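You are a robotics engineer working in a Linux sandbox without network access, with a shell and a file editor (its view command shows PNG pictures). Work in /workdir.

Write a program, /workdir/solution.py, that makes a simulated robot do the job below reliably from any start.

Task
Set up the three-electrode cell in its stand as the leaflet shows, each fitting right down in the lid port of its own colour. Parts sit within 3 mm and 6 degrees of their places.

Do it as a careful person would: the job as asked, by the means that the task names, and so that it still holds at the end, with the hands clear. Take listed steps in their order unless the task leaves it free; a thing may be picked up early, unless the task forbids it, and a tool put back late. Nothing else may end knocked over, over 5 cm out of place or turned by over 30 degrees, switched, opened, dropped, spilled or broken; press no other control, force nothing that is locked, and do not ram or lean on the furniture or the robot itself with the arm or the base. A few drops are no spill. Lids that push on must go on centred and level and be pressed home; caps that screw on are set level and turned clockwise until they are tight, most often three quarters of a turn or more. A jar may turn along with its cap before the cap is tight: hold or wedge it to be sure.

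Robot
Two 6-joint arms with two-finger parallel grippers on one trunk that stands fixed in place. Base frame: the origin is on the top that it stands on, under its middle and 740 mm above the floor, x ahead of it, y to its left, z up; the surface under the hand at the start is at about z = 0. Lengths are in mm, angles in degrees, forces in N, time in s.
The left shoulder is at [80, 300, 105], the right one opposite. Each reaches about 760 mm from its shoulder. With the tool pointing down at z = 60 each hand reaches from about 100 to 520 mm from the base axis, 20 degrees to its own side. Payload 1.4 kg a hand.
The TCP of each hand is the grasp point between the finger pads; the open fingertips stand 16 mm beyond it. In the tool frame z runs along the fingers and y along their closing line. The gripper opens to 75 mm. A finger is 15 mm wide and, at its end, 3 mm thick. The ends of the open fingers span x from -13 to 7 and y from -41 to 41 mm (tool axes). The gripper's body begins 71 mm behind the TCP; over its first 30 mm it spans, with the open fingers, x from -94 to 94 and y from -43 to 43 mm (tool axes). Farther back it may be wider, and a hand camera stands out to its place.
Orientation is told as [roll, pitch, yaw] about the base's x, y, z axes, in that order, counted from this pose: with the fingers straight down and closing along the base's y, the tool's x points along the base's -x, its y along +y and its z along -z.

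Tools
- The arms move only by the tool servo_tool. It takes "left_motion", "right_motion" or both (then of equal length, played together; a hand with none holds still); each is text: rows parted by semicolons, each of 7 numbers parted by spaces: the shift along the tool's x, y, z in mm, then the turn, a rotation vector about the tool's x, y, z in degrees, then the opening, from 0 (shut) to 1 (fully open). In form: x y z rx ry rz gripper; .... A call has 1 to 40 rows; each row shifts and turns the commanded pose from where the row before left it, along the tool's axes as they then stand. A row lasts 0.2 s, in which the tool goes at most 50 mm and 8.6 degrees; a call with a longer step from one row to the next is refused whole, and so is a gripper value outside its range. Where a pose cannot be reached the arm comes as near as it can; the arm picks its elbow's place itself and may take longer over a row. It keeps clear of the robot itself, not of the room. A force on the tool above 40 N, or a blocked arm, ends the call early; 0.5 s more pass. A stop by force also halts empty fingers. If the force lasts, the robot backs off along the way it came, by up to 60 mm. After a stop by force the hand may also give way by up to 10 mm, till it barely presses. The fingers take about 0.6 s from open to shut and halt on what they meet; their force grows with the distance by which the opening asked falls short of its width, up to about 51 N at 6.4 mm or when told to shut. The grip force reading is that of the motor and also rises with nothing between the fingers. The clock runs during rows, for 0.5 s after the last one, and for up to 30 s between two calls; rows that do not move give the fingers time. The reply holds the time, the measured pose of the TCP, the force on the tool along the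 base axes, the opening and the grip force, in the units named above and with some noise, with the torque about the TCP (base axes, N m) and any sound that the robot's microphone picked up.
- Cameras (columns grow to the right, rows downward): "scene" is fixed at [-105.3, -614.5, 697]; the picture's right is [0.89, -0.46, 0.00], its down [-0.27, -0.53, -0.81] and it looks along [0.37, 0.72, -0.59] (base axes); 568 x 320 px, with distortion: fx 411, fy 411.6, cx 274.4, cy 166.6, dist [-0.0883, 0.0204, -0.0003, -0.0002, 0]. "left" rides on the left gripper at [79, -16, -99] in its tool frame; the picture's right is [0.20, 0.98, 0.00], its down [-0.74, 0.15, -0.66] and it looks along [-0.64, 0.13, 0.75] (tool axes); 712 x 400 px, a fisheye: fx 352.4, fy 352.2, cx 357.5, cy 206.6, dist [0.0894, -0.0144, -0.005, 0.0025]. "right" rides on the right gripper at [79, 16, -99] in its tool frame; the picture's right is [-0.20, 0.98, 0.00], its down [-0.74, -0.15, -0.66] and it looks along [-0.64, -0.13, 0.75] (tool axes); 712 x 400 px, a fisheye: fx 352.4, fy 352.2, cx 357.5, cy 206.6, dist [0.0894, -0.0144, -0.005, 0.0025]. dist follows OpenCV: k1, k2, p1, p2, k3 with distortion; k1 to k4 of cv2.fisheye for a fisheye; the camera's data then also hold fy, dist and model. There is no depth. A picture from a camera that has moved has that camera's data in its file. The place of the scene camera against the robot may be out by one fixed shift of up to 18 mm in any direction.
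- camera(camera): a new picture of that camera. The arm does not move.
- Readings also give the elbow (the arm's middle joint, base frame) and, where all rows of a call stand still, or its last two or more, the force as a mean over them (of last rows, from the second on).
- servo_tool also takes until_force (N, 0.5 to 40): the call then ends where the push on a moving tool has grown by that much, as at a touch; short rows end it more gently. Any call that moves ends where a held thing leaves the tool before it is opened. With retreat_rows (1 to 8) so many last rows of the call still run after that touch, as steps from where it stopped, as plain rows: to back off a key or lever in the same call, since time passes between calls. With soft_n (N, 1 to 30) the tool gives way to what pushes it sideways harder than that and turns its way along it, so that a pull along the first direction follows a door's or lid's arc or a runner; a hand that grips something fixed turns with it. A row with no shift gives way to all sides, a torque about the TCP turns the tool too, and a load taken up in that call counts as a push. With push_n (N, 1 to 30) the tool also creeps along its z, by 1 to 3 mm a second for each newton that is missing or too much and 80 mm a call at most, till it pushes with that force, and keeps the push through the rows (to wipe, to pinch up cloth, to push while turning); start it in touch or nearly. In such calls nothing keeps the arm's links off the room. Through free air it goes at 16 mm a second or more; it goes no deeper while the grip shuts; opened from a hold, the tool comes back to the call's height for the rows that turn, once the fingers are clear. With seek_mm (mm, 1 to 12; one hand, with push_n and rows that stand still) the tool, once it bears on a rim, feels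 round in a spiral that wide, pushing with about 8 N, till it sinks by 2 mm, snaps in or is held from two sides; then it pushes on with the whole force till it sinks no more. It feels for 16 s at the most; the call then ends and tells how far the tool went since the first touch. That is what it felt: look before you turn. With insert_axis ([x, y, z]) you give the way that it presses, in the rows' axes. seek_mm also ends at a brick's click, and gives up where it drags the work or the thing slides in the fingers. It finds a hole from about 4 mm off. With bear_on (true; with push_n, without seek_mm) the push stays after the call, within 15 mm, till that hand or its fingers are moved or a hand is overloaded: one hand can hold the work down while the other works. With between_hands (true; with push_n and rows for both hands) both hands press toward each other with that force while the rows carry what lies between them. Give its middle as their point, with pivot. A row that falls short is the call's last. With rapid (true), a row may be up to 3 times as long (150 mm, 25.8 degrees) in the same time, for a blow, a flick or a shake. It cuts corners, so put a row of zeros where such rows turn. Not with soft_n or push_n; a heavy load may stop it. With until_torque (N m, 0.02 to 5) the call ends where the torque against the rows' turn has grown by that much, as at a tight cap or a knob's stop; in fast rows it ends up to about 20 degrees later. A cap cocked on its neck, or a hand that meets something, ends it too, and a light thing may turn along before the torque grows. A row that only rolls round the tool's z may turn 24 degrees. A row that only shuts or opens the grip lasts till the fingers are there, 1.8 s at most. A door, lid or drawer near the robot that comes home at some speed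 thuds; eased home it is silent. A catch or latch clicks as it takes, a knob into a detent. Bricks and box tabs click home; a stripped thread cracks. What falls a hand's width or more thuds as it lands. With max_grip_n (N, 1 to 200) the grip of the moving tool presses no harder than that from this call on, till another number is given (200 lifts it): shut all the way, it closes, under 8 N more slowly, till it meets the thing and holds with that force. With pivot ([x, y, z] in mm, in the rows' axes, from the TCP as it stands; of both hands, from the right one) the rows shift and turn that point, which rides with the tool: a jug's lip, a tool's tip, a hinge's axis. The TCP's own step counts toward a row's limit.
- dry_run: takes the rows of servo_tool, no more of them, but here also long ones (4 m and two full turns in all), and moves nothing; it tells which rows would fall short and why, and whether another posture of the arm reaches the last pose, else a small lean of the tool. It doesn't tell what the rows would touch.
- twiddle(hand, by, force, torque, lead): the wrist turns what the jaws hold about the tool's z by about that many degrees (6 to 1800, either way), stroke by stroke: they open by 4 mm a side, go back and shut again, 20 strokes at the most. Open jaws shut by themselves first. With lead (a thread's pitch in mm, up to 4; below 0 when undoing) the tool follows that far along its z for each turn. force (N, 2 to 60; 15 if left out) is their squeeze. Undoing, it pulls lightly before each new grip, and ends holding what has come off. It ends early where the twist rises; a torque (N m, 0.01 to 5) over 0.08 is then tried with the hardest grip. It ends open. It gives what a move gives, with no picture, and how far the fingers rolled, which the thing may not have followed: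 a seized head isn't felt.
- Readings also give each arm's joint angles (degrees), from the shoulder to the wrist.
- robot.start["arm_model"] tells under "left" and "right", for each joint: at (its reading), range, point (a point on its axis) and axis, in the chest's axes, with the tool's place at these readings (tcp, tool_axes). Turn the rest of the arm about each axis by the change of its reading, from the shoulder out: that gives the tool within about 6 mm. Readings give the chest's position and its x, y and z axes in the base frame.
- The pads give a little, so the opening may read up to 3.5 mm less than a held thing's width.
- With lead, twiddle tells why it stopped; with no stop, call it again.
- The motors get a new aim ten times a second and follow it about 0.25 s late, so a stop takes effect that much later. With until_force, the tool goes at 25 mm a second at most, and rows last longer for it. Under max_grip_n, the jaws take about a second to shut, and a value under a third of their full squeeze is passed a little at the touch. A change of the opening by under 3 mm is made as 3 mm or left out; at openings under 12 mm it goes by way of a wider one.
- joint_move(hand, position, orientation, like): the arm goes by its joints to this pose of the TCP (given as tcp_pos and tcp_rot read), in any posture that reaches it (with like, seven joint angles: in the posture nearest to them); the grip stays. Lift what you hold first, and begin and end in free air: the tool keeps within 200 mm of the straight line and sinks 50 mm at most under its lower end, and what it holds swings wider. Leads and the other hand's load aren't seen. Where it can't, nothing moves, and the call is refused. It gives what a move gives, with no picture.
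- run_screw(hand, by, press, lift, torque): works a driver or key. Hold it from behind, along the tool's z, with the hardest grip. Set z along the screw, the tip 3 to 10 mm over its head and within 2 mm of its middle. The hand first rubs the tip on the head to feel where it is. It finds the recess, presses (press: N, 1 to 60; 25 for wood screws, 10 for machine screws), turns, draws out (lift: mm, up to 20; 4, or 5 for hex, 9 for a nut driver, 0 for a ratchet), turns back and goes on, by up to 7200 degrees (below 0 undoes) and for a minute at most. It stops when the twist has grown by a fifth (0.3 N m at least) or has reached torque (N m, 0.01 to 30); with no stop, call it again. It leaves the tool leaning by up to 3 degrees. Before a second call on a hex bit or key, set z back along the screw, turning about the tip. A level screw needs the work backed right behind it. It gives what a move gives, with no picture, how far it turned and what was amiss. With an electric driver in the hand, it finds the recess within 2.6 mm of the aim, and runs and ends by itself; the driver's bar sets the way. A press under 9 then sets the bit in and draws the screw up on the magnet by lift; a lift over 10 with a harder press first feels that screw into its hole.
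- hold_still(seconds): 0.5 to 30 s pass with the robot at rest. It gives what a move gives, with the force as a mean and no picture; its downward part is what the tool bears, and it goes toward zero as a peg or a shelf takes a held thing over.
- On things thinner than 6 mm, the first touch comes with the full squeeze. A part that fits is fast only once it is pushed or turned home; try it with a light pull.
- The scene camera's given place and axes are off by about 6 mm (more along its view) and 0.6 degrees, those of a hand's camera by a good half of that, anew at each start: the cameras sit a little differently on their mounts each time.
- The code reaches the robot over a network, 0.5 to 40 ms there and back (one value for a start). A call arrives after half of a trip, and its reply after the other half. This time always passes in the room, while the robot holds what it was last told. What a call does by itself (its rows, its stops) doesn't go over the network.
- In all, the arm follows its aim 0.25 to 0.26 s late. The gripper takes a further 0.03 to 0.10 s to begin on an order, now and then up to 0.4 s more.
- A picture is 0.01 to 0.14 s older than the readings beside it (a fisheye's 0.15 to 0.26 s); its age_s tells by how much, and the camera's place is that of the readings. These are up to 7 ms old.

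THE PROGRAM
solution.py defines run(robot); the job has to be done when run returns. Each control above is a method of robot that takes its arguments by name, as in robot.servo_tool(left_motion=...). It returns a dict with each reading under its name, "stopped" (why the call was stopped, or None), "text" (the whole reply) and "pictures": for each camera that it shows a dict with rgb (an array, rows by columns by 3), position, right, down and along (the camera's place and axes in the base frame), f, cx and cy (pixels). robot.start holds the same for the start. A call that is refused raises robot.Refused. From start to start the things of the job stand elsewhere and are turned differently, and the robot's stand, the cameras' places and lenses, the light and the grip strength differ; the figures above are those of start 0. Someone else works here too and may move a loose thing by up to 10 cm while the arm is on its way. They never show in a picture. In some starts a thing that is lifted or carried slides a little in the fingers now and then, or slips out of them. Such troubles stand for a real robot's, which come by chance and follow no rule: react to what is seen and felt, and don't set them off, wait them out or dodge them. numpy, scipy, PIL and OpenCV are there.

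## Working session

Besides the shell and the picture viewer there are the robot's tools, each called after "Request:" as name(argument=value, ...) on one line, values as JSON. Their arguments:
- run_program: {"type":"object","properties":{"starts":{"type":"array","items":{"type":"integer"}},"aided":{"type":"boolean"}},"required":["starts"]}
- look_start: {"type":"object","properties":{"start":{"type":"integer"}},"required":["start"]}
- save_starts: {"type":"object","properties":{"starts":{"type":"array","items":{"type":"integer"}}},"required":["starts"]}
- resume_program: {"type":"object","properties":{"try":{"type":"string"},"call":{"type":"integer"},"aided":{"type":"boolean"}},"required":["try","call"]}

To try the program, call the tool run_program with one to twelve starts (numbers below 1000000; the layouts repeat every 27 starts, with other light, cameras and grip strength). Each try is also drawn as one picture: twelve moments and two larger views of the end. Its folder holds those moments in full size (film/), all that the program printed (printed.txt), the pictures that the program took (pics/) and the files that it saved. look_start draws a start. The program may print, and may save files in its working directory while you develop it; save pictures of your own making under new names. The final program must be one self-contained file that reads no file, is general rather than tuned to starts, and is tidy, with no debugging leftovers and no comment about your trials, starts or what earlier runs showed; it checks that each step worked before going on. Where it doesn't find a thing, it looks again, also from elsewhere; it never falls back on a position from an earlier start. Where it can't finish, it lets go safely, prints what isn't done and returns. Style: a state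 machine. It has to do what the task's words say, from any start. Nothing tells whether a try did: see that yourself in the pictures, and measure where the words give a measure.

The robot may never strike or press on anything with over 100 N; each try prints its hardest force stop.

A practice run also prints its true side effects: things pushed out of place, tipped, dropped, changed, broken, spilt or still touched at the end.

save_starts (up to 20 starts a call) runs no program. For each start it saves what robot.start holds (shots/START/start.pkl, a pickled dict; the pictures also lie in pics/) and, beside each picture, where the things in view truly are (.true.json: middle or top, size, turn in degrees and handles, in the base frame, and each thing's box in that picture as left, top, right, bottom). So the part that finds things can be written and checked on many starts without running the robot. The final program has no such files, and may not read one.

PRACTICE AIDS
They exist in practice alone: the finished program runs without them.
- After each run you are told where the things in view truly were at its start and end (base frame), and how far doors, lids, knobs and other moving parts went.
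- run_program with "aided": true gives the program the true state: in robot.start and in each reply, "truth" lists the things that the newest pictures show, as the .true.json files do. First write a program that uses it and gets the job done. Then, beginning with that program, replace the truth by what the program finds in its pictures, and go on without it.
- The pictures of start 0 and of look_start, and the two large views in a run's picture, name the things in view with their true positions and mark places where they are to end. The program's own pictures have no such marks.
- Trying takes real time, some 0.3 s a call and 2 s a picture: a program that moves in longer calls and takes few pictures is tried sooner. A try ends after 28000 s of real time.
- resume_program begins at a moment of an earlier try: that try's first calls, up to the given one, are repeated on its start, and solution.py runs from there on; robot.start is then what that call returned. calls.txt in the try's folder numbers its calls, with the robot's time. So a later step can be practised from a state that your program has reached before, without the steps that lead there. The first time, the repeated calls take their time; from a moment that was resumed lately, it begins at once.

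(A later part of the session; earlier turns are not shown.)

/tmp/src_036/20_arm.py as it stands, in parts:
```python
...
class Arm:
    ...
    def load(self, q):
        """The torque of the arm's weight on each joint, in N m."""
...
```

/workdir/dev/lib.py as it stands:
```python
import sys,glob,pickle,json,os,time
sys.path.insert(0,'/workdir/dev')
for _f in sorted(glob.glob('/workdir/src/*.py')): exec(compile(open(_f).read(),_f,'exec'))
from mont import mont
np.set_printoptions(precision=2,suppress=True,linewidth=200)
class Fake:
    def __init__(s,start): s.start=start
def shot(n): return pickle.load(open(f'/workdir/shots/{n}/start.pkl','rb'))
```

```bash
cd /workdir; cat dev/off.py dev/ed.py dev/t51.py dev/t69.py dev/t70.py dev/surv.py; ls /tmp/set | head -5; ls /tmp/set | wc -l
```

```text
from replay import *
exec(open('/workdir/dev/x_log.py').read())
class Done(BaseException): pass
class Offline:
    class Refused(Exception): pass
    def __init__(s, name, call, stop=10**9):
        s.start,(base,s.log),s.snaps=pickle.load(open((glob.glob('/workdir/runs/%s/log.pkl'%name) or glob.glob('/workdir/runs/%s*/log.pkl'%name))[0],'rb')); s.k=call-base; s.base=base; s.stop=stop
    def __getattr__(s,name):
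        def call(**kw):
            if s.k+s.base>=s.stop or s.k>=len(s.log): raise Done
            n,k,r=s.log[s.k]; s.k+=1
            if n!=name: print('mismatch',s.k+s.base,n,name); raise Done
            return r
        return call
def job_at(name,call,stop=None):
    """job as it was after call `stop` (just before the next call), replayed from the last snapshot at or before `call`"""
    r=Offline(name,0); c,state,data=[s for s in r.snaps if s[0]<=call][-1]
    r.k=c-r.base; r.stop=call if stop is None else stop
    tap=Tap(r); tap.base=c; tap.job,state=thaw(data,tap); globals()['note']=lambda *w: stop and print(r.k+r.base,*w)
    try: tap.job.run(getattr(tap.job,state))
    except Done: pass
    return tap.job,r
def show(name,calls,names=None,s=3,size=(500,400),out='/tmp/m.png',cols=3):
    """fits of the pictures taken at these calls"""
    ims=[];labs=[]
    for c in calls:
        j,r=job_at(name,c-1); r.stop=c; side=r.log[r.k][1]['camera']; arm=[a for a in j.arms if a.side==side][0]
        fits=[]; old=Eyes.fit
        def fit(self,view,thing,M,spread):
            f=old(self,view,thing,M,spread); fits.append((view,thing,f)); return f
        Eyes.fit=fit; seen=j.eyes.look(arm); Eyes.fit=old
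        v=View(r.log[r.k-1][2]['pictures'][side],arm); im=draw(v,np.eye(4),np.zeros((0,10)),s=s)
        print(c,side[0],' | '.join('%s %.2f n%d sh%.2f su%.0f'%(t.name[:3],f.support,f.count,f.share,f.surprise) for _,t,f in fits if f.count>5))
        for n,f in {t.name:f for _,t,f in fits}.items():
            if hasattr(f,'E'): draw(v,f.M,f.E,f.good,s,im)
        t=j.things[names or j.name]; M=inv(j.model.eye(arm))@j.model.pose(t)
        ims.append(crop(v,im,M,[0,0,0 if t.name in PORTS else 15],*size,s)); labs.append(str(c)+side[0])
    mont(ims,out,cols,1,labs); return j
def sub(f,a,b):
    import glob
    f=glob.glob('/workdir/src/%s*'%f)[0] if f[0].isdigit() else '/workdir/'+f
    s=open(f).read(); assert s.count(a)==1,(f,a,s.count(a)); open(f,'w').write(s.replace(a,b))
def between(f,a,b,new):
    import glob
    f=glob.glob('/workdir/src/%s*'%f)[0] if f[0].isdigit() else '/workdir/'+f
    s=open(f).read(); assert s.count(a)==1,(f,a,s.count(a)); i=s.index(a); j=s.index(b,i+1) if b else len(s); open(f,'w').write(s[:i]+new+s[j:])
from off import *
import sys
PERCHES=np.concatenate([turn(2,np.arange(0,360,20)*RAD)@shift([12,0,57])@turn(1,58*RAD)@shift([0,0,-35]),shift(np.vstack([circle(13,35,6),circle(27,35,12)]))])
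def views(name,calls):
    r=Offline(name,0); last={}; cur=None
    for k,(fn,kw,rep) in enumerate(r.log):
        if fn!='camera':
            for s in('left','right'):
                if s+'_tcp_pos' in rep: last[s]=rep
            continue
        c=k+1; sn=[s for s in r.snaps if s[0]>=c]
        if c not in calls or not sn: continue
        j,_=thaw(sn[0][2],Tap(r))
        for a in j.arms:
            if a.side in last: a.read(last[a.side])
        arm=[a for a in j.arms if a.side==kw['camera']][0]
        v=View(rep['pictures'][arm.side],arm); j.model.age(); j.things['cell'].lost=True
        if j.eyes.track(v,j.things['stand']).get('stand'): yield c,j,arm,v,[t for t in last[arm.side].get('truth') or [] if t['name']=='glass cell']
if __name__=='__main__':
  C=[('033_start4',range(37,66)),('033_start5',range(22,50)),('033_start13',range(18,48)),('033_start7',range(32,62)),('033_start0',range(0,40)),('033_start24',range(0,30)),('031_start1',range(0,40)),('031_start6',range(0,40))]
  for name,calls in C[int(sys.argv[1])::2]:
    print(name)
    for c,j,arm,v,T in views(name,calls):
        S=j.model.pose(j.things['stand']); t=time.time(); F=[(j.eyes.fit_afresh(v,j.things['cell'],S@P),k) for k,P in enumerate(PERCHES)]; line=''
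        eye=inv(S)@j.model.eye(arm)
        for part in F[:18],F[18:]:
            f,k=max(part,key=lambda p:p[0].support+p[0].backing(LINE) if p[0].count>40 else 0); W=j.model.eye(arm)@f.M
            line+=' | %2d s%.2f l%.2f n%d sh%.2f su%2.0f %s %.0f'%(k,f.support,f.backing(LINE),f.count,f.share,min(f.surprise,99),apply(W,[(0,0,35)])[0].round(),lean_of(W)/RAD)
        print(' ',c,'d%.0f e%.0f'%(norm(eye[:3,3]),np.arcsin(unit(eye[:3,3])[2])/RAD),line,'%.0fs'%(time.time()-t),flush=True)
from surv import *
out=[]
F=sorted(glob.glob('/tmp/set/*.pkl'))[int(sys.argv[1])::2]
for name,c,e,v,poses in pictures(F):
    W=poses['lid']; eye=e.model.eye(v.arm); vis=visible(e,v,'lid',W,30,20); lid=e.things['lid']; lid.lost=True
    P=list(e.spot(v,lid))
    for k in range(0,len(P),4):
        fits=[e.fit_afresh(v,lid,M) for M in P[k:k+4]]; right=np.argmin([abs(wrap(yaw_of(M)-yaw_of(W))) for M in P[k:k+4]])
        fits=fits[right:]+fits[:right]
        out.append((name[4:].replace('start',''),c,vis,int(norm((P[k]-W)[:2,3])),int(norm((eye-W)[:3,3])),[round(float(f.support),2) for f in fits],[bool(f.holds) for f in fits],[[round(float(f.backing(l)),2) for l in(RED,BLUE,YELLOW,DARK)] for f in fits]))
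    lid.lost=False
pickle.dump(out,open('/tmp/t69_%s.pkl'%sys.argv[1],'wb'))
import pickle,numpy as np
O=pickle.load(open('/tmp/t69_0.pkl','rb'))+pickle.load(open('/tmp/t69_1.pkl','rb'))
for lab,sel in(('visible',[o for o in O if o[2] and o[3]<30]),('other near',[o for o in O if not o[2] and o[3]<90]),('false',[o for o in O if o[3]>=90])):
    print(lab,len(sel),'any holds',sum(any(o[6]) for o in sel),'right holds',sum(o[6][0] for o in sel),'wrong holds',sum(any(o[6][1:]) for o in sel))
    sel=[o for o in sel if any(o[6])]
    if sel: print('   right',np.percentile([o[5][0] for o in sel],[0,5,25,50]).round(2),'wrong',np.percentile([max(o[5][1:]) for o in sel],[50,75,95,100]).round(2))
    for o in sorted(sel,key=lambda o:o[5][0]-max(o[5][1:]))[:6]: print('   ',*o[:2],*o[3:6],o[7][0],o[7][1+int(np.argmax(o[5][1:]))])
from off import *
import sys
class R0:
    Refused=Exception
    def __init__(s,start): s.start=start
def pictures(files=None):
    for f in files or sorted(glob.glob('/tmp/set/*.pkl'),key=lambda f:int(f.split('start')[1][:-4])):
        start,x,P,poses,pics=pickle.load(open(f,'rb')); r=R0(start); arms=Arm(r,'left'),Arm(r,'right'); arms[0].other,arms[1].other=arms[::-1]
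        m=Model(arms)
        if len(m.x)!=len(x): continue
        m.x[:]=x; m.P[:]=P; e=Eyes.__new__(Eyes); e.robot,e.model,e.things=r,m,m.things; e.label=0
        for k,W in poses.items(): m.put(m.things[k],None,W,IN_HOLE)
        for c,side,rep,pic in pics:
            for a in arms: a.read(rep)
            arm=arms[side=='right']; m.age(); v=View(pic,arm); v.raw=pic['rgb']
            for k in('stand','lid'): 
                if e.track(v,m.things[k]).get(k): break
            yield f.split('/')[-1][:-4],c,e,v,poses
def visible(e,v,name,W,r,z,reach=540):
    eye=e.model.eye(v.arm); pts=apply(W,circle(r,z,8))
    return v.lens.shows(eye,pts,8,reach).all() and e.free_sight(v.arm,eye[:3,3],pts,e.things[name]).all()
def score(e,v,W,spots,yaws,R=25):
    c=candidates([(v.lens,e.model.eye(v.arm),v.likeness,v.lens.hidden)],spots,yaws,W[:2,3]-R,W[:2,3]+R,3)
    return c[0] if c else (0.2,None)
if __name__=='__main__':
    S={}
    for name,c,e,v,poses in pictures():
        for k,r,z in (('stand',60,15),('lid',30,20),('cell',28,40),('rack',0,0)):
            W=poses.get(k)
            if W is None: continue
            spots,yaws,_=SHAPES[k].stances[0]
            if k=='rack':
                eye=e.model.eye(v.arm); pts=apply(W,[(x,0,95) for x in(-80,-40,0,40,80)])
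                if not v.lens.shows(eye,pts,8,540).all(): continue
                spots=spots+[(LOOKS[n], [(SLOTS[n], 0, RACK_TOP + q * HEAD_TOP[n]) for q in (0.3, 0.6, 0.85)]) for n in SLOTS]
            elif not visible(e,v,k,W,r,z): continue
            S.setdefault(k,[]).append((round(float(score(e,v,W,spots,yaws,40)[0]),2),name[4:].replace('start',''),c,int(norm(W[:3,3]-e.model.eye(v.arm)[:3,3]))))
    for k,L in S.items():
        s=np.array([l[0] for l in L]); print(k,len(s),'thr',FOUND[k],'missed',(s<FOUND[k]).sum(),np.percentile(s,[5,10,25,50,75]).round(2)); print('   ',sorted(L)[:22])
016_start16.pkl
017_start103.pkl
017_start105.pkl
017_start108.pkl
017_start112.pkl
67
```

```bash
cd /workdir/dev; cat > t71.py <<'E'
import pickle,numpy as np
O=pickle.load(open('/tmp/t69_0.pkl','rb'))+pickle.load(open('/tmp/t69_1.pkl','rb'))
sel=[o for o in O if o[3]<90]
R=np.array([o[7][0] for o in sel if o[6][0]]); W=np.array([o[7][k] for o in sel for k in (1,2,3) if o[6][k]])
print(len(R),len(W))
for lab,A in(('right',R),('wrong',W)):
    print(lab); print(np.percentile(A,[0,1,5,50,95,99,100],axis=0).round(2)); print('min3',np.percentile(A[:,:3].min(1),[0,1,5,50,95,99,100]).round(2))
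print([ (o[0],o[1],o[2],o[4],o[5],o[7]) for o in sel if any(o[6][1:]) and not o[6][0]])
E
python3 t71.py; cat /workdir/src/40_view.py
```

```text
136 299
right
[[0.3  0.47 0.59 0.5 ]
 [0.47 0.53 0.59 0.54]
 [0.62 0.59 0.62 0.62]
 [0.97 1.   1.   0.94]
 [1.   1.   1.   1.  ]
 [1.   1.   1.   1.  ]
 [1.   1.   1.   1.  ]]
min3 [0.3  0.42 0.56 0.91 1.   1.   1.  ]
wrong
[[0.5  0.   0.   0.3 ]
 [0.56 0.   0.   0.41]
 [0.62 0.   0.   0.47]
 [0.81 0.   0.69 0.88]
 [1.   0.94 1.   1.  ]
 [1.   0.97 1.   1.  ]
 [1.   1.   1.   1.  ]]
min3 [0.   0.   0.   0.   0.03 0.12 0.31]
[]


# ---------------------------------------------------------------- pictures

class Lens:
    """The fisheye of a hand camera, and the part of its picture that the own gripper hides."""

    def __init__(self, picture, arm):
        self.f = np.array([picture["f"], picture.get("fy", picture["f"])])
        self.c = np.array([picture["cx"], picture["cy"]])
        self.k = np.array(picture["dist"])
        self.size = np.array(picture["rgb"].shape[1::-1])
        self.hidden = self.gripper_mask(arm.lens_seat(), arm.width)

    def pixel(self, X):
        r = np.hypot(X[..., 0], X[..., 1]) + 1e-9
        t = np.minimum(np.arctan2(r, X[..., 2]), 1.5)
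        t2, k = t * t, self.k
        bent = t * (1 + t2 * (k[0] + t2 * (k[1] + t2 * (k[2] + t2 * k[3]))))
        return X[..., :2] * (bent / r)[..., None] * self.f + self.c

    def ray(self, uv):
        m = (np.asarray(uv, float) - self.c) / self.f
        d = t = norm(m)[..., None] + 1e-12
        for _ in range(12):
            t2, k = t * t, self.k
            t = d / (1 + t2 * (k[0] + t2 * (k[1] + t2 * (k[2] + t2 * k[3]))))
        return np.concatenate([m / d * np.sin(t), np.cos(t)], -1)

    def holds(self, uv, border=3):
        return ((uv > border) & (uv < self.size - 1 - border)).all(-1)

    def gripper_mask(self, mount, width):
        mask = np.zeros(self.size[::-1], np.uint8)
        parts = [[(x, side * (width / 2 + y), z)
                  for z, near, far, thick in FINGER[k:k + 2] for x in (near, far) for y in (0, thick)]
                 for side in (-1, 1) for k in range(len(FINGER) - 1)]
        parts += [[(x, y, z) for x, z in ((-80, -58), (12, -58), (12, -90)) for y in (y0, y0 + 20)]
                  for y0 in range(-70, 70, 20)]
        for part in parts:
            cv2.fillConvexPoly(mask, cv2.convexHull(self.pixel(apply(inv(mount), part)).astype(np.int32)), 1)
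        return cv2.dilate(mask, np.ones((7, 7), np.uint8)) > 0

    def usable(self, uv):
        """Which pixels are in the picture and not hidden by the gripper."""
        ok = self.holds(uv)
        k = np.clip(np.rint(uv).astype(int), 0, self.size - 1)
        return ok & ~self.hidden[k[..., 1], k[..., 0]]

    def shows(self, eye, points, border, reach):
        """Which points a camera at eye has well inside its picture and within reach."""
        X = apply(inv(eye), points)
        uv = self.pixel(X)
        return self.usable(uv) & self.holds(uv, border) & (norm(X) < reach)


TABLE = np.array([95, 118, 138], np.float32)  # The colour that the table is given in every picture.


class View:
    """A hand camera's picture, its colours set right by the table's."""

    def __init__(self, picture, arm, fingers=False):
        self.lens, self.arm = Lens(picture, arm), arm
        rgb = np.asarray(picture["rgb"], np.float32)
        self.rgb = rgb * TABLE / self.table_colour(rgb, arm.hand() @ arm.lens_seat())
        self.lens.hidden &= not fingers
        self.image = cv2.GaussianBlur(138 * (self.rgb / 138) ** 1.5, (0, 0), 0.6)
        self.slopes = {}

    def table_colour(self, rgb, eye):
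        """The commonest bluish colour among the pixels that look onto the table."""
        uv = np.mgrid[4:self.lens.size[0]:8, 4:self.lens.size[1]:8].reshape(2, -1).T
        rays = self.lens.ray(uv) @ eye[:3, :3].T
        foot = eye[:3, 3] - rays * (eye[2, 3] / np.minimum(rays[:, 2:], -1e-3))
        on = (foot[:, 0] > 0) & (foot[:, 0] < 650) & (np.abs(foot[:, 1]) < 700) & ~self.lens.hidden[uv[:, 1], uv[:, 0]]
        colours = rgb[uv[on, 1], uv[on, 0]] + 1
        blue = np.log(colours[:, 2] / colours[:, 0])
        colours = colours[(colours[:, 1] > 35) & (blue < 0.8)]
        if len(colours) < 100:
            return TABLE
        blue = np.log(colours[:, 2] / colours[:, 0])
        return np.median(colours[blue > np.percentile(blue, 85) - 0.1], 0)

    def slope(self, blur):
        """The colour gradients, along columns and rows, of the picture blurred by so many pixels."""
        if blur not in self.slopes:
            soft = cv2.GaussianBlur(self.rgb, (0, 0), blur)
            slopes = np.stack([cv2.Sobel(soft, cv2.CV_32F, 1 - k, k, scale=blur * 2.5 / 8) for k in (0, 1)], 2)
            slopes[self.lens.hidden] = 0
            slopes[[0, -1]] = slopes[:, [0, -1]] = 0
            self.slopes[blur] = slopes
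        return self.slopes[blur]

    @cached_property
    def likeness(self):
        """For each look, how much each pixel has of it, from 0 to 255."""
        def ramp(v, none, full):
            return np.clip((v - none) / (full - none), 0, 1)

        r, g, b = np.log((cv2.GaussianBlur(self.rgb, (0, 0), 0.7) + 4) / (TABLE + 4)).transpose(2, 0, 1)
        bright = (r + g + b) / 3
        maps = {RED: ramp(r - g, 0.4, 0.75), GREEN: ramp(np.minimum(g - b, g - r + 0.15), 0.16, 0.32),
                BLUE: ramp(np.minimum(b - g, b - r - 0.05), 0.06, 0.22),
                YELLOW: ramp(np.minimum(g - b, r - b - 0.2), 0.25, 0.5),
                DARK: ramp(bright, 0.05, -0.25) * ramp(b - r, 0, -0.1),
                BARE: (ramp(g - b, 0.06, 0.025) * ramp(b - r, -0.2, -0.1) * ramp(b - g, 0.16, 0.08)
                       * ramp(bright, -0.9, -0.6))}
        plain = 1 - np.max([maps[look] for look in (RED, GREEN, BLUE, YELLOW)], 0)
        maps[LIGHT] = plain * ramp(bright, 0.1, 0.35) * ramp(b - r, -0.03, -0.13)
        maps[METAL] = plain * ramp(b - r, -0.08, -0.18) * ramp(bright, -0.5, -0.2)
        maps[GLASS] = (plain * ramp(g - b, 0.015, 0.06) * ramp(bright, -0.3, -0.1) * ramp(bright, 0.5, 0.3)
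                       * ramp(b - r, -0.32, -0.22))
        least = np.min([r, g, b], 0)
        around = cv2.dilate(least, np.ones((11, 11)))
        maps[PALE], maps[DOT] = ramp(least, 0.03, 0.2), ramp(around - least, 0.15, 0.35) * ramp(around, 0.03, 0.2)
        return {look: np.uint8(255 * share) for look, share in maps.items()}
```

```bash
cd /workdir; cat src/70_plan.py
```

```text
# ---------------------------------------------------------------- choosing grips and viewpoints

class Part:
    """How a part is handled: what it goes into, where, and how deep; its grips, best first, each as a height on its
    axis and that point's x and z in the tool frame, and those for when it lies on its side; its width there, the jaws'
    openings for taking it and for letting go, their force, and the tilt of the hand that suits it."""

    def __init__(self, parent, seat, depth, grips, side_grips, width, openings, force, tilt):
        self.parent, self.seat, self.depth, self.grips, self.side_grips = parent, shift(seat), depth, grips, side_grips
        self.width, self.openings, self.force, self.tilt = width, openings, force, tilt


def fitting_part(name):
    top = HEAD_TOP[name]
    grips, opening = ([(10, 1, 11)], 22) if name == "black" else ([(top - 9, -1, 10), (top - 7, 4, 13)], 19)
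    side_grips = [(top - 4, x, 12.5) for x in (0.5, -3, 4)]
    return Part("lid", (*PORTS[name], LID_TOP), SHAFT[name], grips, side_grips, 12, (26, opening), 40, 20)


PARTS = dict(cell=Part("stand", (0, 0, 15.2), 19.8, [(46, -1, 0)], [(46, -1, 0), (35, -1, 10), (58, -1, 10)],
                       57, (OPEN, OPEN), 25, 22),
             lid=Part("cell", (0, 0, 59.9), 9.4, [(14.5, -1, 10)], [], 59, (OPEN, OPEN), 35, 20),
             **{name: fitting_part(name) for name in PORTS})


def stand_off(name):
    """How far the open hand must rise from its grip to be well clear of the part."""
    return SHAPES[name].blocks[-1][-1] - PARTS[name].grips[0][0] + 38


def tip_of(name):
    """The middle of the end of a part that goes in first, in the part's frame."""
    return np.array([0, 0, -SHAFT.get(name, 0)], float)


def balls_of(name):
    """A part as balls (x, y, z, radius) in its own frame."""
    if name in PORTS:
        top = HEAD_TOP[name]
        return np.array([(0, 0, z, 3) for z in np.arange(3 - SHAFT[name], top + 6, 6)]
                        + [(0, 0, z, 6) for z in (6, top - 6)], float)
    _, _, _, r, top = SHAPES[name].blocks[0]
    points = np.vstack([circle(r - 6, z, 10) for z in np.linspace(6, top - 6, 3 if top > 30 else 2)])
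    return np.c_[points, np.full(len(points), 6)]


class Planner:
    """Works out free postures and ways from the model."""

    def __init__(self, robot, model, eyes):
        self.robot, self.model, self.eyes, self.things = robot, model, eyes, model.things
        self.areas, self.tried = [], []
        self.free = np.vstack([np.c_[arm.balls(arm.true_frames(arm.q), self.body(arm))] for arm in model.arms])

    def open_up(self, a, b):
        """Lets the hands go low between two places."""
        (x, y), way = (a[:2] + b[:2]) / 2, b[:2] - a[:2]
        self.areas = [(x, y, np.arctan2(way[1], way[0]), norm(way) / 2, 0, 190, 999)]

    def body(self, arm, width=None, load=None):
        """The balls that ride with an arm's tool, with those of the thing it holds or of a load (name, pose)."""
        balls = [arm.hand_balls(arm.width if width is None else width)]
        held = [(n, inv(arm.hand()) @ self.model.pose(self.things[n])) for n in self.model.children(arm)]
        for name, M in held if load is None else load:
            b = balls_of(name)
            balls.append(np.c_[apply(M, b[:, :3]), b[:, 3]])
        return np.vstack(balls)

    def walls(self):
        """Where the wall behind the leaflet may run at worst, as lines (normal x, normal y, distance): it faces about
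        the leaflet's way, and it leaves room for the leaflet and for the arms as they stood at first."""
        if self.things["leaflet"].lost:
            return np.array([[1, 0, 700.0]])
        W = self.model.pose(self.things["leaflet"])
        angles = np.clip(yaw_of(W) / RAD + np.linspace(65, 115, 5), -45, 45) * RAD
        normals = np.c_[np.cos(angles), np.sin(angles)]
        free = np.vstack([self.free, np.c_[apply(W, [(-230, 194, 0), (230, 194, 0)]), [0, 0]]])
        return np.c_[normals, (free[:, :2] @ normals.T + free[:, 3:]).max(0) + 30]

    def room(self, arm, body=None, others=None, but=None, floor=None):
        """The room around an arm, with the other arm in the given postures, without the thing but, and with the
        things of the floor apart."""
        blocks = self.model.blocks([t for t in self.things.values() if t is not but and t not in (floor or [])])
        if self.things["leaflet"].local is None:
            blocks.append((740, 0, 0, 300, 900, 0, 300))
        balls = [np.c_[arm.other.balls(arm.other.true_frames(q), self.body(arm.other))]
                 for q in ([arm.other.q] if others is None else others)]
        return Room(arm, blocks, self.walls(), np.vstack([np.zeros((0, 4))] + balls),
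                    self.body(arm) if body is None else body, self.areas,
                    floor and self.model.blocks(filter(None, floor)))

    def rate(self, arm, name, hands, in_hand, under, opening):
        """How good each of the hand's poses is for taking a part out of its place or putting it there, and how far
        above it the part is clear."""
        part, thing = PARTS[name], self.things[name]
        rises = max(part.depth + RUN_UP + 8, stand_off(name)) + np.arange(0, 100, 20)
        poses = shift(np.outer(np.r_[0, rises[0] / 2, rises], UP)) @ hands[:, None]
        merit, rise = np.full(len(hands), -np.inf), np.zeros(len(hands))
        ok = arm.spare(arm.ik(poses[:, :3])).min(1) > -3
        q = arm.solve(poses[ok])
        spare = np.minimum.accumulate(arm.spare(q), 1)[:, 2:]
        ok[ok], q, spare = spare[:, 0] > 2, q[spare[:, 0] > 2], spare[spare[:, 0] > 2]
        if ok.any():
            empty = self.room(arm, self.body(arm, opening, []), [], thing, [under])
            laden = self.room(arm, self.body(arm, part.width, [(name, in_hand)]), [], thing)
            clear = np.where(spare > 2, laden.clearance(q[:, 2:].reshape(-1, 6)).reshape(len(q), -1), -99)
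            top = np.arange(len(q)), np.argmax(np.minimum(clear, 22), 1)
            gap = np.min([empty.clearance(q[:, 0]), empty.clearance(q[:, 1]),
                          np.minimum.accumulate(clear, 1)[top] + 3], 0)
            ease = 0.3 * np.minimum(spare[top], 12) - np.abs(q[:, 0, 4:]) @ [0.04, 0.02] / RAD
            ease -= 0.02 * np.maximum(norm(hands[ok, :3, 3] - arm.base) - 420, 0)
            if under is thing.parent:
                points = apply(hands[ok] @ in_hand, circle(part.width / 2, part.grips[0][0] - 4, 4)).reshape(-1, 3)
                eyes = np.repeat((hands[ok] @ arm.mount)[:, :3, 3] + stand_off(name) * UP, 4, 0)
                ease -= 12 * (1 - self.eyes.unhidden(eyes, points, thing).reshape(-1, 4).mean(1))
            roomy = 1.5 * np.minimum(gap, 10) + 0.6 * np.minimum(clear[top], 22)
            merit[ok] = np.where(gap > 1.5, roomy + ease, -np.inf)
            rise[ok] = rises[top[1]]
        return merit, rise

    def grip(self, name, W, under, local):
        """For taking a part from the pose W to a seat on the thing under: the best arm, the part's pose in its hand,
        the height of the grip, and how far to lift it; or None."""
        part, thing, best = PARTS[name], self.things[name], (-np.inf,)
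        seat, yaws = self.model.pose(under) @ local, turn(2, np.arange(0, 360, 7.5) * RAD)
        self.open_up(W[:3, 3], seat[:3, 3])
        options = [(0.15 * abs(tilt - part.tilt) + 4 * k, tilt, *grip)
                   for tilt in range(-4, 61, 8) for k, grip in enumerate(part.grips)]
        if lying(W):
            tilts = range(round(lean_of(W) / RAD) - 54, 109, 6)
            options = [(0.1 * tilt + 2 * (side < 0) + 3 * k, side * tilt, *grip)
                       for tilt in tilts for side in (1, -1) for k, grip in enumerate(part.side_grips)]
        for cost, tilt, height, x, z in sorted(options):
            for arm in self.model.arms:
                if best[0] > 58 - cost:
                    break
                holds = shift([x, 0, z]) @ inv(yaws @ hand_pose([0, 0, height], 0, tilt * RAD))
                put, _ = self.rate(arm, name, seat @ inv(holds), holds[0], under, part.openings[1])
                if put.max() + 32 - cost > best[0]:
                    take, rise = self.rate(arm, name, W @ inv(holds), holds[0], thing.parent, part.openings[0])
                    merit = take + (put if name == "lid" and under else put.max()) - cost
                    merit -= sum(4 * (norm(unsmall(inv(hold) @ holds)[:, 3:]) < 20 * RAD) for hold in self.tried)
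                    k = np.argmax(merit)
                    best = max(best, (merit[k], arm, holds[k], height, rise[k]), key=lambda option: option[0])
        return best[1:] or None

    def free_spot(self, name, seat):
        """A bare place on the table near a part's seat that is handy both for the seat's arm and for the part's."""
        thing = self.things[name]
        here = self.model.pose(thing)[:3, 3]
        spots = seat[:3, 3] * [1, 1, 0] + RNG.uniform([-260, -260, 0], [260, 260, 0], (300, 3))
        merit = np.minimum(block_gaps(self.model.blocks(set(self.things.values()) - {thing}), spots), 110)
        merit -= 0.1 * norm(spots - seat[:3, 3]) + np.maximum(190 - norm(spots), 0) + np.maximum(spots[:, 0] - 400, 0)
        for place in seat[:3, 3], here:
            arm = min(self.model.arms, key=lambda a: norm(a.base - place))
            merit -= np.maximum(np.abs(norm(spots - arm.base) - 300) - 80, 0)
        return upright(*spots[np.argmax(merit)], yaw_of(seat))

    def setting(self, arm, name, seat, under):
        """The best way to turn a held part over its seat, or None, and from how far above to come."""
        angles = np.arange(-180, 180, 4) if name != "lid" or under is None else np.zeros(1)
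        yaws = turn(2, angles * RAD)
        hold = inv(arm.hand()) @ self.model.pose(self.things[name])
        merit, rise = self.rate(arm, name, seat @ yaws @ inv(hold), hold, under, PARTS[name].openings[1])
        merit -= 0.08 * np.abs(angles) * (name == "lid")
        return yaws[np.argmax(merit)] if np.isfinite(merit.max()) else None, rise[np.argmax(merit)]

    def viewpoints(self, arm, room, targets, distance, elevation, n=6000):
        """Free postures, out of n random ones, that aim the camera near one of the targets, with the camera's poses."""
        target = targets[RNG.integers(0, len(targets), n)]
        away = target - arm.base
        eye = (shift(target) @ turn(2, np.arctan2(away[:, 1], away[:, 0]) + RNG.normal(0, 55 * RAD, n))
               @ turn(1, (90 + RNG.uniform(*elevation, n)) * RAD) @ shift(np.outer(-RNG.uniform(*distance, n), UP))
               @ turn(2, (90 + RNG.uniform(-130, 130, n)) * RAD)
               @ turn(0, RNG.uniform(-22, 22, n) * RAD) @ turn(1, RNG.uniform(-38, 38, n) * RAD))
        hands = eye @ inv(arm.lens_seat())
        q = arm.solve(hands[arm.spare(arm.ik(hands)) > 0][:n // 6])
        q = q[arm.spare(q) > 4]
        q = q[room.clearance(q) > 28]
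        return q, arm.hand(q) @ arm.lens_seat()

    def lens(self, arm):
        return Lens(self.robot.start["pictures"][arm.side], arm)

    def overviews(self, arm, weights, fallen):
        """Postures for looking over the table, best first, with how much of the weighted places each one shows."""
        spots = self.eyes.spots
        targets = spots[RNG.choice(len(spots), 200, p=weights / weights.sum())]
        q, eyes = self.viewpoints(arm, self.room(arm), targets, (260, 380 if fallen else 480), (35 + 20 * fallen, 85))
        worth = self.eyes.covers(self.lens(arm), eyes, fallen) @ weights / (1 + effort(q - arm.q) / 6)
        return [(worth[k], q[k]) for k in np.argsort(-worth)[:5]]

    def label_views(self, arm):
        """Postures, best first, from which one of the stand's long sides is legible."""
        W, lens = self.model.pose(self.things["stand"]), self.lens(arm)
        sides = apply(W, [(0, -55, 8), (0, 55, 8)])
        q, eyes = self.viewpoints(arm, self.room(arm), sides, (140, 330), (20, 70), 24000)
        legible = np.array([self.eyes.long_side(arm, lens, eye, W)[2] for eye in eyes])
        whole = lens.shows(eyes, apply(W, mirrored([(70, 55, 8)])), 12, 480).mean(1)
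        order = np.argsort(0.05 * effort(q - arm.q) - np.minimum(legible, 1.5) - 0.5 * whole)
        return q[order[legible[order] > 0.3][:5]]

    def closeups(self, arm, postures, points, spread, but):
        """Postures, best first, that show the points against a plain ground and past the other arm, which will be in
        the given postures, and do most to pin down a place that has the covariance spread."""
        q, eyes = self.viewpoints(arm, self.room(arm, others=postures), points.mean(0)[None], (130, 400), (15, 50))
        shown = self.lens(arm).shows(eyes, points, 20, 480).all(1)
        q, eyes = q[shown], eyes[shown, :3, 3]
        sight = points[0] - eyes
        across = np.eye(3) - unit(sight)[:, :, None] * unit(sight)[:, None]
        after = np.linalg.inv(np.linalg.inv(spread) + across / (0.0013 * norm(sight)[:, None, None]) ** 2)
        cost = np.sqrt(after[:, 0, 0] + after[:, 1, 1]) + 0.0015 * norm(sight) + 0.08 * effort(q - arm.q)
        eyes, points = np.repeat(eyes, len(points), 0), np.tile(points, (len(q), 1))
        hidden = arm.other.hides(postures[1], points, eyes) | ~self.eyes.unhidden(eyes, points, but)
        behind = points[:, None] + unit(points - eyes)[:, None] * np.arange(40, 600, 20)[:, None]
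        clutter = self.model.blocks([thing for thing in self.things.values() if thing.root().name != "stand"])
        busy = ((block_gaps(clutter, behind) < 8) & (behind[..., 2] > 0)).any(1) | (behind[:, -1, 2] > 0)
        return q[np.argsort(cost + (3 * hidden + 1.5 * busy).reshape(len(q), -1).mean(1))[:5]] if len(q) else q
```

```bash
cd /workdir; grep -n "def lying" -A4 src/*.py; grep -n "def lean_of" -A4 src/*.py; for s in 30 23 20 28 6; do echo == $s; grep -n -i -E "setback|found|Not done|set up|^-- (retrieve|choose)" runs/037_start$s/notes.txt runs/037_start$s/printed.txt 2>/dev/null | cut -d: -f3- | head -14 | cut -c1-170; done; ls runs/037_start30
```

```text
src/10_geometry.py:103:def lying(M):
src/10_geometry.py-104-    return lean_of(M) > 45 * RAD
src/10_geometry.py-105-
src/10_geometry.py-106-
src/10_geometry.py-107-def hand_pose(p, yaw, tilt):
src/10_geometry.py:99:def lean_of(M):
src/10_geometry.py-100-    return np.arccos(np.clip(M[..., 2, 2], -1, 1))
src/10_geometry.py-101-
src/10_geometry.py-102-
src/10_geometry.py-103-def lying(M):
== 30
42 Setback: the left arm stopped short (test: let go).
46 Setback: the lid is not where it was.
50       found []
52       found [(np.float64(0.71), np.float64(0.0), np.int64(218), array([390., 367.,   0.]), array([0., 0., 1.]))]
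54       found []
56       found []
56 Setback: the lid is not where it was.
60       found [(np.float64(0.69), np.float64(0.0), np.int64(219), array([390., 367.,   0.]), array([0., 0., 1.]))]
62       found []
64       found []
64 Setback: the lid is not where it was.
68       found []
70       found [(np.float64(0.78), np.float64(0.0), np.int64(210), array([393., 367.,   0.]), array([0., 0., 1.]))]
72       found []
== 23
49 Setback: the right arm stopped short (test: let go).
53 Setback: the lid is not where it was.
57       found []
59       found []
61       found []
63       found []
65       found []
67       found []
69       found []
71       found []
73       found []
75       found []
77       found []
79       found []
== 20
50 Setback: the left arm stopped short (test: let go).
54 Setback: the lid is not where it was.
58       found [(np.float64(1.0), np.float64(0.0), np.int64(176), array([246., 304.,   0.]), array([0., 0., 1.]))]
60       found [(np.float64(0.72), np.float64(0.0), np.int64(223), array([247., 304.,   0.]), array([0., 0., 1.]))]
62       found [(np.float64(0.61), np.float64(0.0), np.int64(224), array([247., 304.,   0.]), array([0., 0., 1.]))]
Setback: the left arm stopped short (test: let go).
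Setback: the lid is not where it was.
== 28
62 Setback: the left arm stopped short (test: let go).
66 Setback: the lid is not where it was.
70       found [(np.float64(0.98), np.float64(0.0), np.int64(225), array([441., 283.,   0.]), array([0., 0., 1.]))]
72       found []
74       found [(np.float64(0.99), np.float64(0.0), np.int64(225), array([442., 284.,   0.]), array([0., 0., 1.]))]
Setback: the left arm stopped short (test: let go).
Setback: the lid is not where it was.
== 6
49 Setback: the right arm stopped short (test: let go).
53 Setback: the lid is not where it was.
57       found [(np.float64(1.0), np.float64(0.0), np.int64(208), array([ 306., -164.,    0.]), array([0., 0., 1.]))]
59       found []
61       found [(np.float64(0.99), np.float64(0.0), np.int64(226), array([ 306., -167.,    0.]), array([0., 0., 1.]))]
Setback: the right arm stopped short (test: let go).
Setback: the lid is not where it was.
calls.txt
film
film.png
log.pkl
notes.txt
pics
printed.txt
solution.py
```

```bash
cd /workdir/dev; cat x_log.py | head -80; cat replay.py | head -40; grep -n "lid" ../runs/037_start30/printed.txt | head -3; tail -3 ../runs/037_start30/calls.txt | cut -c1-200
```

```text
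import pickle, time, traceback, io, builtins
RESUME = None
DROPS = None
np.set_printoptions(suppress=True)
TRUE = {'cell stand':'stand','cell lid':'lid','glass cell':'cell','electrode holder':'rack','port stopper':'black','gas tube':'yellow','counter electrode':'red','reference electrode':'blue','working electrode':'green'}
class Early(Exception): pass
class Tap:
    def __init__(s, robot):
        s.robot, s.start, s.log, s.truth, s.base, s.spent, s.Refused = robot, robot.start, [], {}, 0, {}, robot.Refused
        s.drops, s.state = [], None
        if DROPS and type(robot).__name__ != 'Offline':
            s.drops = list(min(DROPS, key=lambda d: norm(np.subtract(d[0], robot.start['left_tcp_pos'] + robot.start['right_tcp_pos'])))[1])
    def inject(s, name, kw):
        if name == 'servo_tool' and s.drops and s.drops[0][0] == '*':
            s.rng = s.__dict__.get('rng') or np.random.default_rng(s.drops[0][1])
            key = [k for k in kw if k.endswith('_motion')][0]; rows = kw[key].split('; ')
            if len(rows) > 5 and s.rng.random() < s.drops[0][2]:
                r = dict(s.robot.servo_tool(**{**kw, key: '; '.join(rows[:s.rng.integers(1, len(rows))])})); r['stopped'] = 'test %s %s' % (s.job.name, s.state); return r
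            return
        if name != 'servo_tool' or not s.drops or isinstance(s.drops[0][2], str) or (s.job.name, s.state) != s.drops[0][:2] or s.job.thing.parent is not s.job.arm: return
        key = s.job.arm.side + '_motion'
        if key not in kw: return
        rows = kw[key].split('; '); k = max(1, int(len(rows) * s.drops[0][2])); w = (s.job.part.width + 7) / 75
        if isinstance(s.drops[0][2], int):
            k = min(s.drops[0][2], len(rows) - 2); arm = s.job.arm; rows = rows[:k] + [x.rsplit(' ', 1)[0] + ' %.3f' % (w + 0.05) for x in rows[k:k + 3]]
            r = dict(s.robot.servo_tool(**{key: '; '.join(rows)})); r['stopped'] = 'test: let go'; aim = arm.aim; arm.read(r)
            for x in rows: aim = aim @ small(np.array(x.split()[:6], float) * UNITS)
            step = unsmall(inv(aim) @ arm.fk(arm.q + arm.sag)) / UNITS
            s.robot.servo_tool(**{key: ' '.join('%.4f' % v for v in step) + ' %.3f; 0 0 0 0 0 0 0; 0 0 0 0 0 0 0; 0 0 0 0 0 0 0' % w}); r[arm.side + '_gripper_width'] = 0.0
            print('   LET GO', s.drops.pop(0), 'of', len(kw[key].split('; ')), r[arm.side + '_tcp_pos'], [(t['centre'], t['tilt']) for t in r.get('truth') or [] if TRUE.get(t['name']) == s.job.name]); return r
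        s.robot.servo_tool(**{key: '; '.join(rows[:k])})
        if len(s.drops[0]) > 3 and abs(s.drops[0][3]) > 1: s.robot.servo_tool(**{key: '; '.join(['0 0 0 0 %.1f 0 0' % (s.drops[0][3] / 6)] * 6)})
        s.robot.servo_tool(**{key: '; '.join(['0 0 0 0 0 0 %.3f' % w] * 5)})
        if len(s.drops[0]) < 4 and s.job.name in ('cell', 'lid'): s.robot.servo_tool(**{key: '; '.join(['%.1f %.1f %.1f 0 0 0 %.3f' % (*(10 * s.job.arm.hand()[2, :3]), w)] * 4)})
        r = dict(s.robot.servo_tool(**{key: '; '.join(['0 0 0 0 0 0 0'] * 3)})); r['stopped'] = 'test: let go'
        print('   LET GO', s.drops.pop(0), r[s.job.arm.side + '_tcp_pos']); return r
    def misplace(s):
        j = s.job
        if s.drops and isinstance(s.drops[0][2], str) and j.todo and (j.todo[0], s.state) == s.drops[0][:2]:
            _, _, name, far = s.drops.pop(0); t = j.things[name]; rng = np.random.default_rng(len(s.log)); best = None
            rest = j.model.blocks([o for o in j.things.values() if o.root() is not t])
            for a in rng.uniform(0, 7, 12):
                W = shift([far * np.cos(a), far * np.sin(a), 0]) @ t.local @ turn(2, rng.normal(0, 0.2) * far / 100)
                pts = apply(W, mirrored([(dict(rack=115, stand=70).get(name, 25), dict(rack=35, stand=55).get(name, 25), 5), (0, 30, 5)]))
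                m = min(block_gaps(rest, pts).min(), 40) + min(min(norm(pts - a.base).min() for a in j.arms) - 170, 0) + min(440 - min(norm(W[:3, 3] - a.base) for a in j.arms), 0)
                if best is None or m > best[0]: best = m, W
            print('   MISPLACED', name, (best[1] - t.local)[:2, 3].round(), round(wrap(yaw_of(best[1]) - yaw_of(t.local)) / RAD)); t.local = best[1]
    def __getattr__(s, name):
        def call(**kw):
            t = time.time(); r = s.inject(name, kw) or getattr(s.robot, name)(**kw); s.spent[name] = s.spent.get(name, 0) + time.time() - t; s.log.append((name, kw, r)); n = s.base + len(s.log)
            if r.get('stopped'): note('   STOP', n, r['stopped'])
            for w in ('left the', 'slip', 'thud', 'click', 'crack', 'sound', 'hear', 'out of reach'):
                if w in r.get('text', ''): print('   TEXT', n, [l for l in r['text'].split('\n') if w in l]); break
            for t in r.get('truth') or []:
                o = s.truth.get(t['name']); s.truth[t['name']] = t
                if o and t['name'] in TRUE and TRUE[t['name']] != s.job.name and norm(np.subtract(o['centre'], t['centre'])) > 1.8: (print if norm(np.subtract(o['centre'], t['centre'])) > 4 else note)('   TRUTH moved', n, t['name'], o['centre'], t['centre'], t['tilt'])
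                if TRUE.get(t['name'], 0) == s.job.name and s.job.thing.parent is s.job.arm:
                    a = s.job.arm; H = shift(r[a.side + '_tcp_pos']) if name != 'camera' else None
                    if H is not None:
                        H[:3, :3] = Rotation.from_euler('xyz', r[a.side + '_tcp_rot'], degrees=True).as_matrix() * [-1, 1, -1]; H = a.hand(a.ik(H))
                    note('      truth', t['centre'], t['yaw'], t['tilt'], 'inhand', apply(inv(a.hand() if H is None else H), [t['centre']])[0].round(1))
            return r
        return call
def freeze(job, state):
    class P(pickle.Pickler):
        def persistent_id(s, o):
            if isinstance(o, Tap): return 'tap'
            if isinstance(o, View): return 'view'
            if o is job.eyes.album and len(o) >= 10: return 'album'
            if isinstance(o, type) and globals().get(o.__name__) is o: return 'cls:' + o.__name__
            if isinstance(o, Shape): return 'shape:' + [k for k, v in SHAPES.items() if v is o][0]
    f = io.BytesIO(); P(f).dump((job, state, RNG.bit_generator.state)); return f.getvalue()
def thaw(data, tap):
    class U(pickle.Unpickler):
        def persistent_load(s, k): return tap if k == 'tap' else None if k == 'view' else [None] * 10 if k == 'album' else globals()[k[4:]] if k[:4] == 'cls:' else SHAPES[k[6:]]
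    job, state, RNG.bit_generator.state = U(io.BytesIO(data)).load()
    for arm in job.arms: arm.error = job.model.x[arm.slot]
    return job, state
from lib import *
NAMES={'cell stand':'stand','cell lid':'lid','glass cell':'cell','electrode holder':'rack','port stopper':'black','gas tube':'yellow','counter electrode':'red','reference electrode':'blue','working electrode':'green'}
def tpose(t): return upright(t['centre'][0],t['centre'][1],0,t['yaw']*RAD)
sig=lambda *s:np.diag((np.array(s)*UNITS)**2)
def draw(v,M,E,good=None,s=2,im=None):
    if im is None: im=cv2.resize(v.rgb.clip(0,255).astype(np.uint8)[:,:,::-1],None,fx=s,fy=s,interpolation=cv2.INTER_CUBIC)
    for k,p in enumerate(v.lens.pixel(apply(M,E[:,:3]))): cv2.circle(im,tuple(((p*s+(s-1)/2)*16).astype(int)),14,(0,255,0) if good is not None and good[k] else (255,0,255),-1,cv2.LINE_AA,4)
    return im
def crop(v,im,M,c,w,h,s):
    return cv2.getRectSubPix(im,(w,h),tuple((v.lens.pixel(apply(M,[c]))[0]*s).astype(float)))[::-1,::-1].copy()
def replay(run,stop=999,verbose=False,skip=lambda k,e:False):
    start,log,T1=pickle.load(open(f'/workdir/runs/{run}/log.pkl','rb'))
    A={s:Arm(Fake(start),s) for s in ('left','right')}; m=Model(list(A.values())); obs=[]
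    T={NAMES[t['name']]:t for t in start['truth'] if t['name'] in NAMES}; T={**{NAMES[n]:t for n,t in T1.items() if n in NAMES},**T}
    for n in ('stand','lid','cell','rack'): m.put(m.things[n],None,tpose(T[n]),sig(.5,.5,.1,.03,.03,.5))
    for n in SLOTS: m.put(m.things[n],m.things['rack'],shift([SLOTS[n],0,78]),sig(.4,.4,.2,.5,.5,.1))
    for s,a in A.items():
        v=View(start['pictures'][s],a,True); pr=lambda x:inv(a.lens_seat(x[...,a.slot])); F=Fit(v,fingers_shape(a.width),*m.expect(pr)); m.update(pr,F.M,F.information,F.pull)
    for k,e in enumerate(log[:stop]):
        a=A[e['side']]; a.read(e['reply'])
        if skip(k,e): continue
        m.age(); v=View(e['pic'],a); line=''
        for n,t in m.things.items():
            if n in ('rack','leaflet'): continue
            pr=lambda x:inv(m.eye(a,x))@m.pose(t,x); M,S=m.expect(pr)
            if not v.usable(v.lens.pixel(M[:3,3]+M[:3,2]*20)) and n!='rack': continue
            C=m.eye(a)
            def sight(X,C=C,t=t):
                h=np.zeros(len(X),bool)
                for o in m.things.values():
                    if o is not t and not o.lost: B=inv(m.pose(o))@C; h|=o.shape.hides(apply(B,X),B[:3,3],0 if t.parent is o else 0.5)
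                return ~h
            F=Fit(v,t.shape,M,S+sig(.3,.3,.3,.1,.1,.1),sight)
            if F.count<20: continue
            line+=' %s %.2f/%d/%.0f'%(n,F.support,F.count,F.surprise)
            if F.support>NEED.get(n,2) and F.surprise<40: m.update(pr,F.M,F.information,F.pull)
            obs.append(dict(k=k,n=n,v=v,M=m.expect(pr)[0],S=m.expect(pr)[1],F=F,sight=sight,tag=e['tag']))
        v.slopes={}
        if verbose: print(k,e['side'][0],line)
    return m,A,obs
1:   LET GO ('lid', 'carry', 7) of 26 [364.4, 377.5, 126.2] [([391.0, 369.0, 17.0], 19)]
3:Setback: the lid is not where it was.
4:Setback: the lid is not where it was.
135 297.7 s servo_tool
136 300.6 s servo_tool
137 311.2 s servo_tool
```

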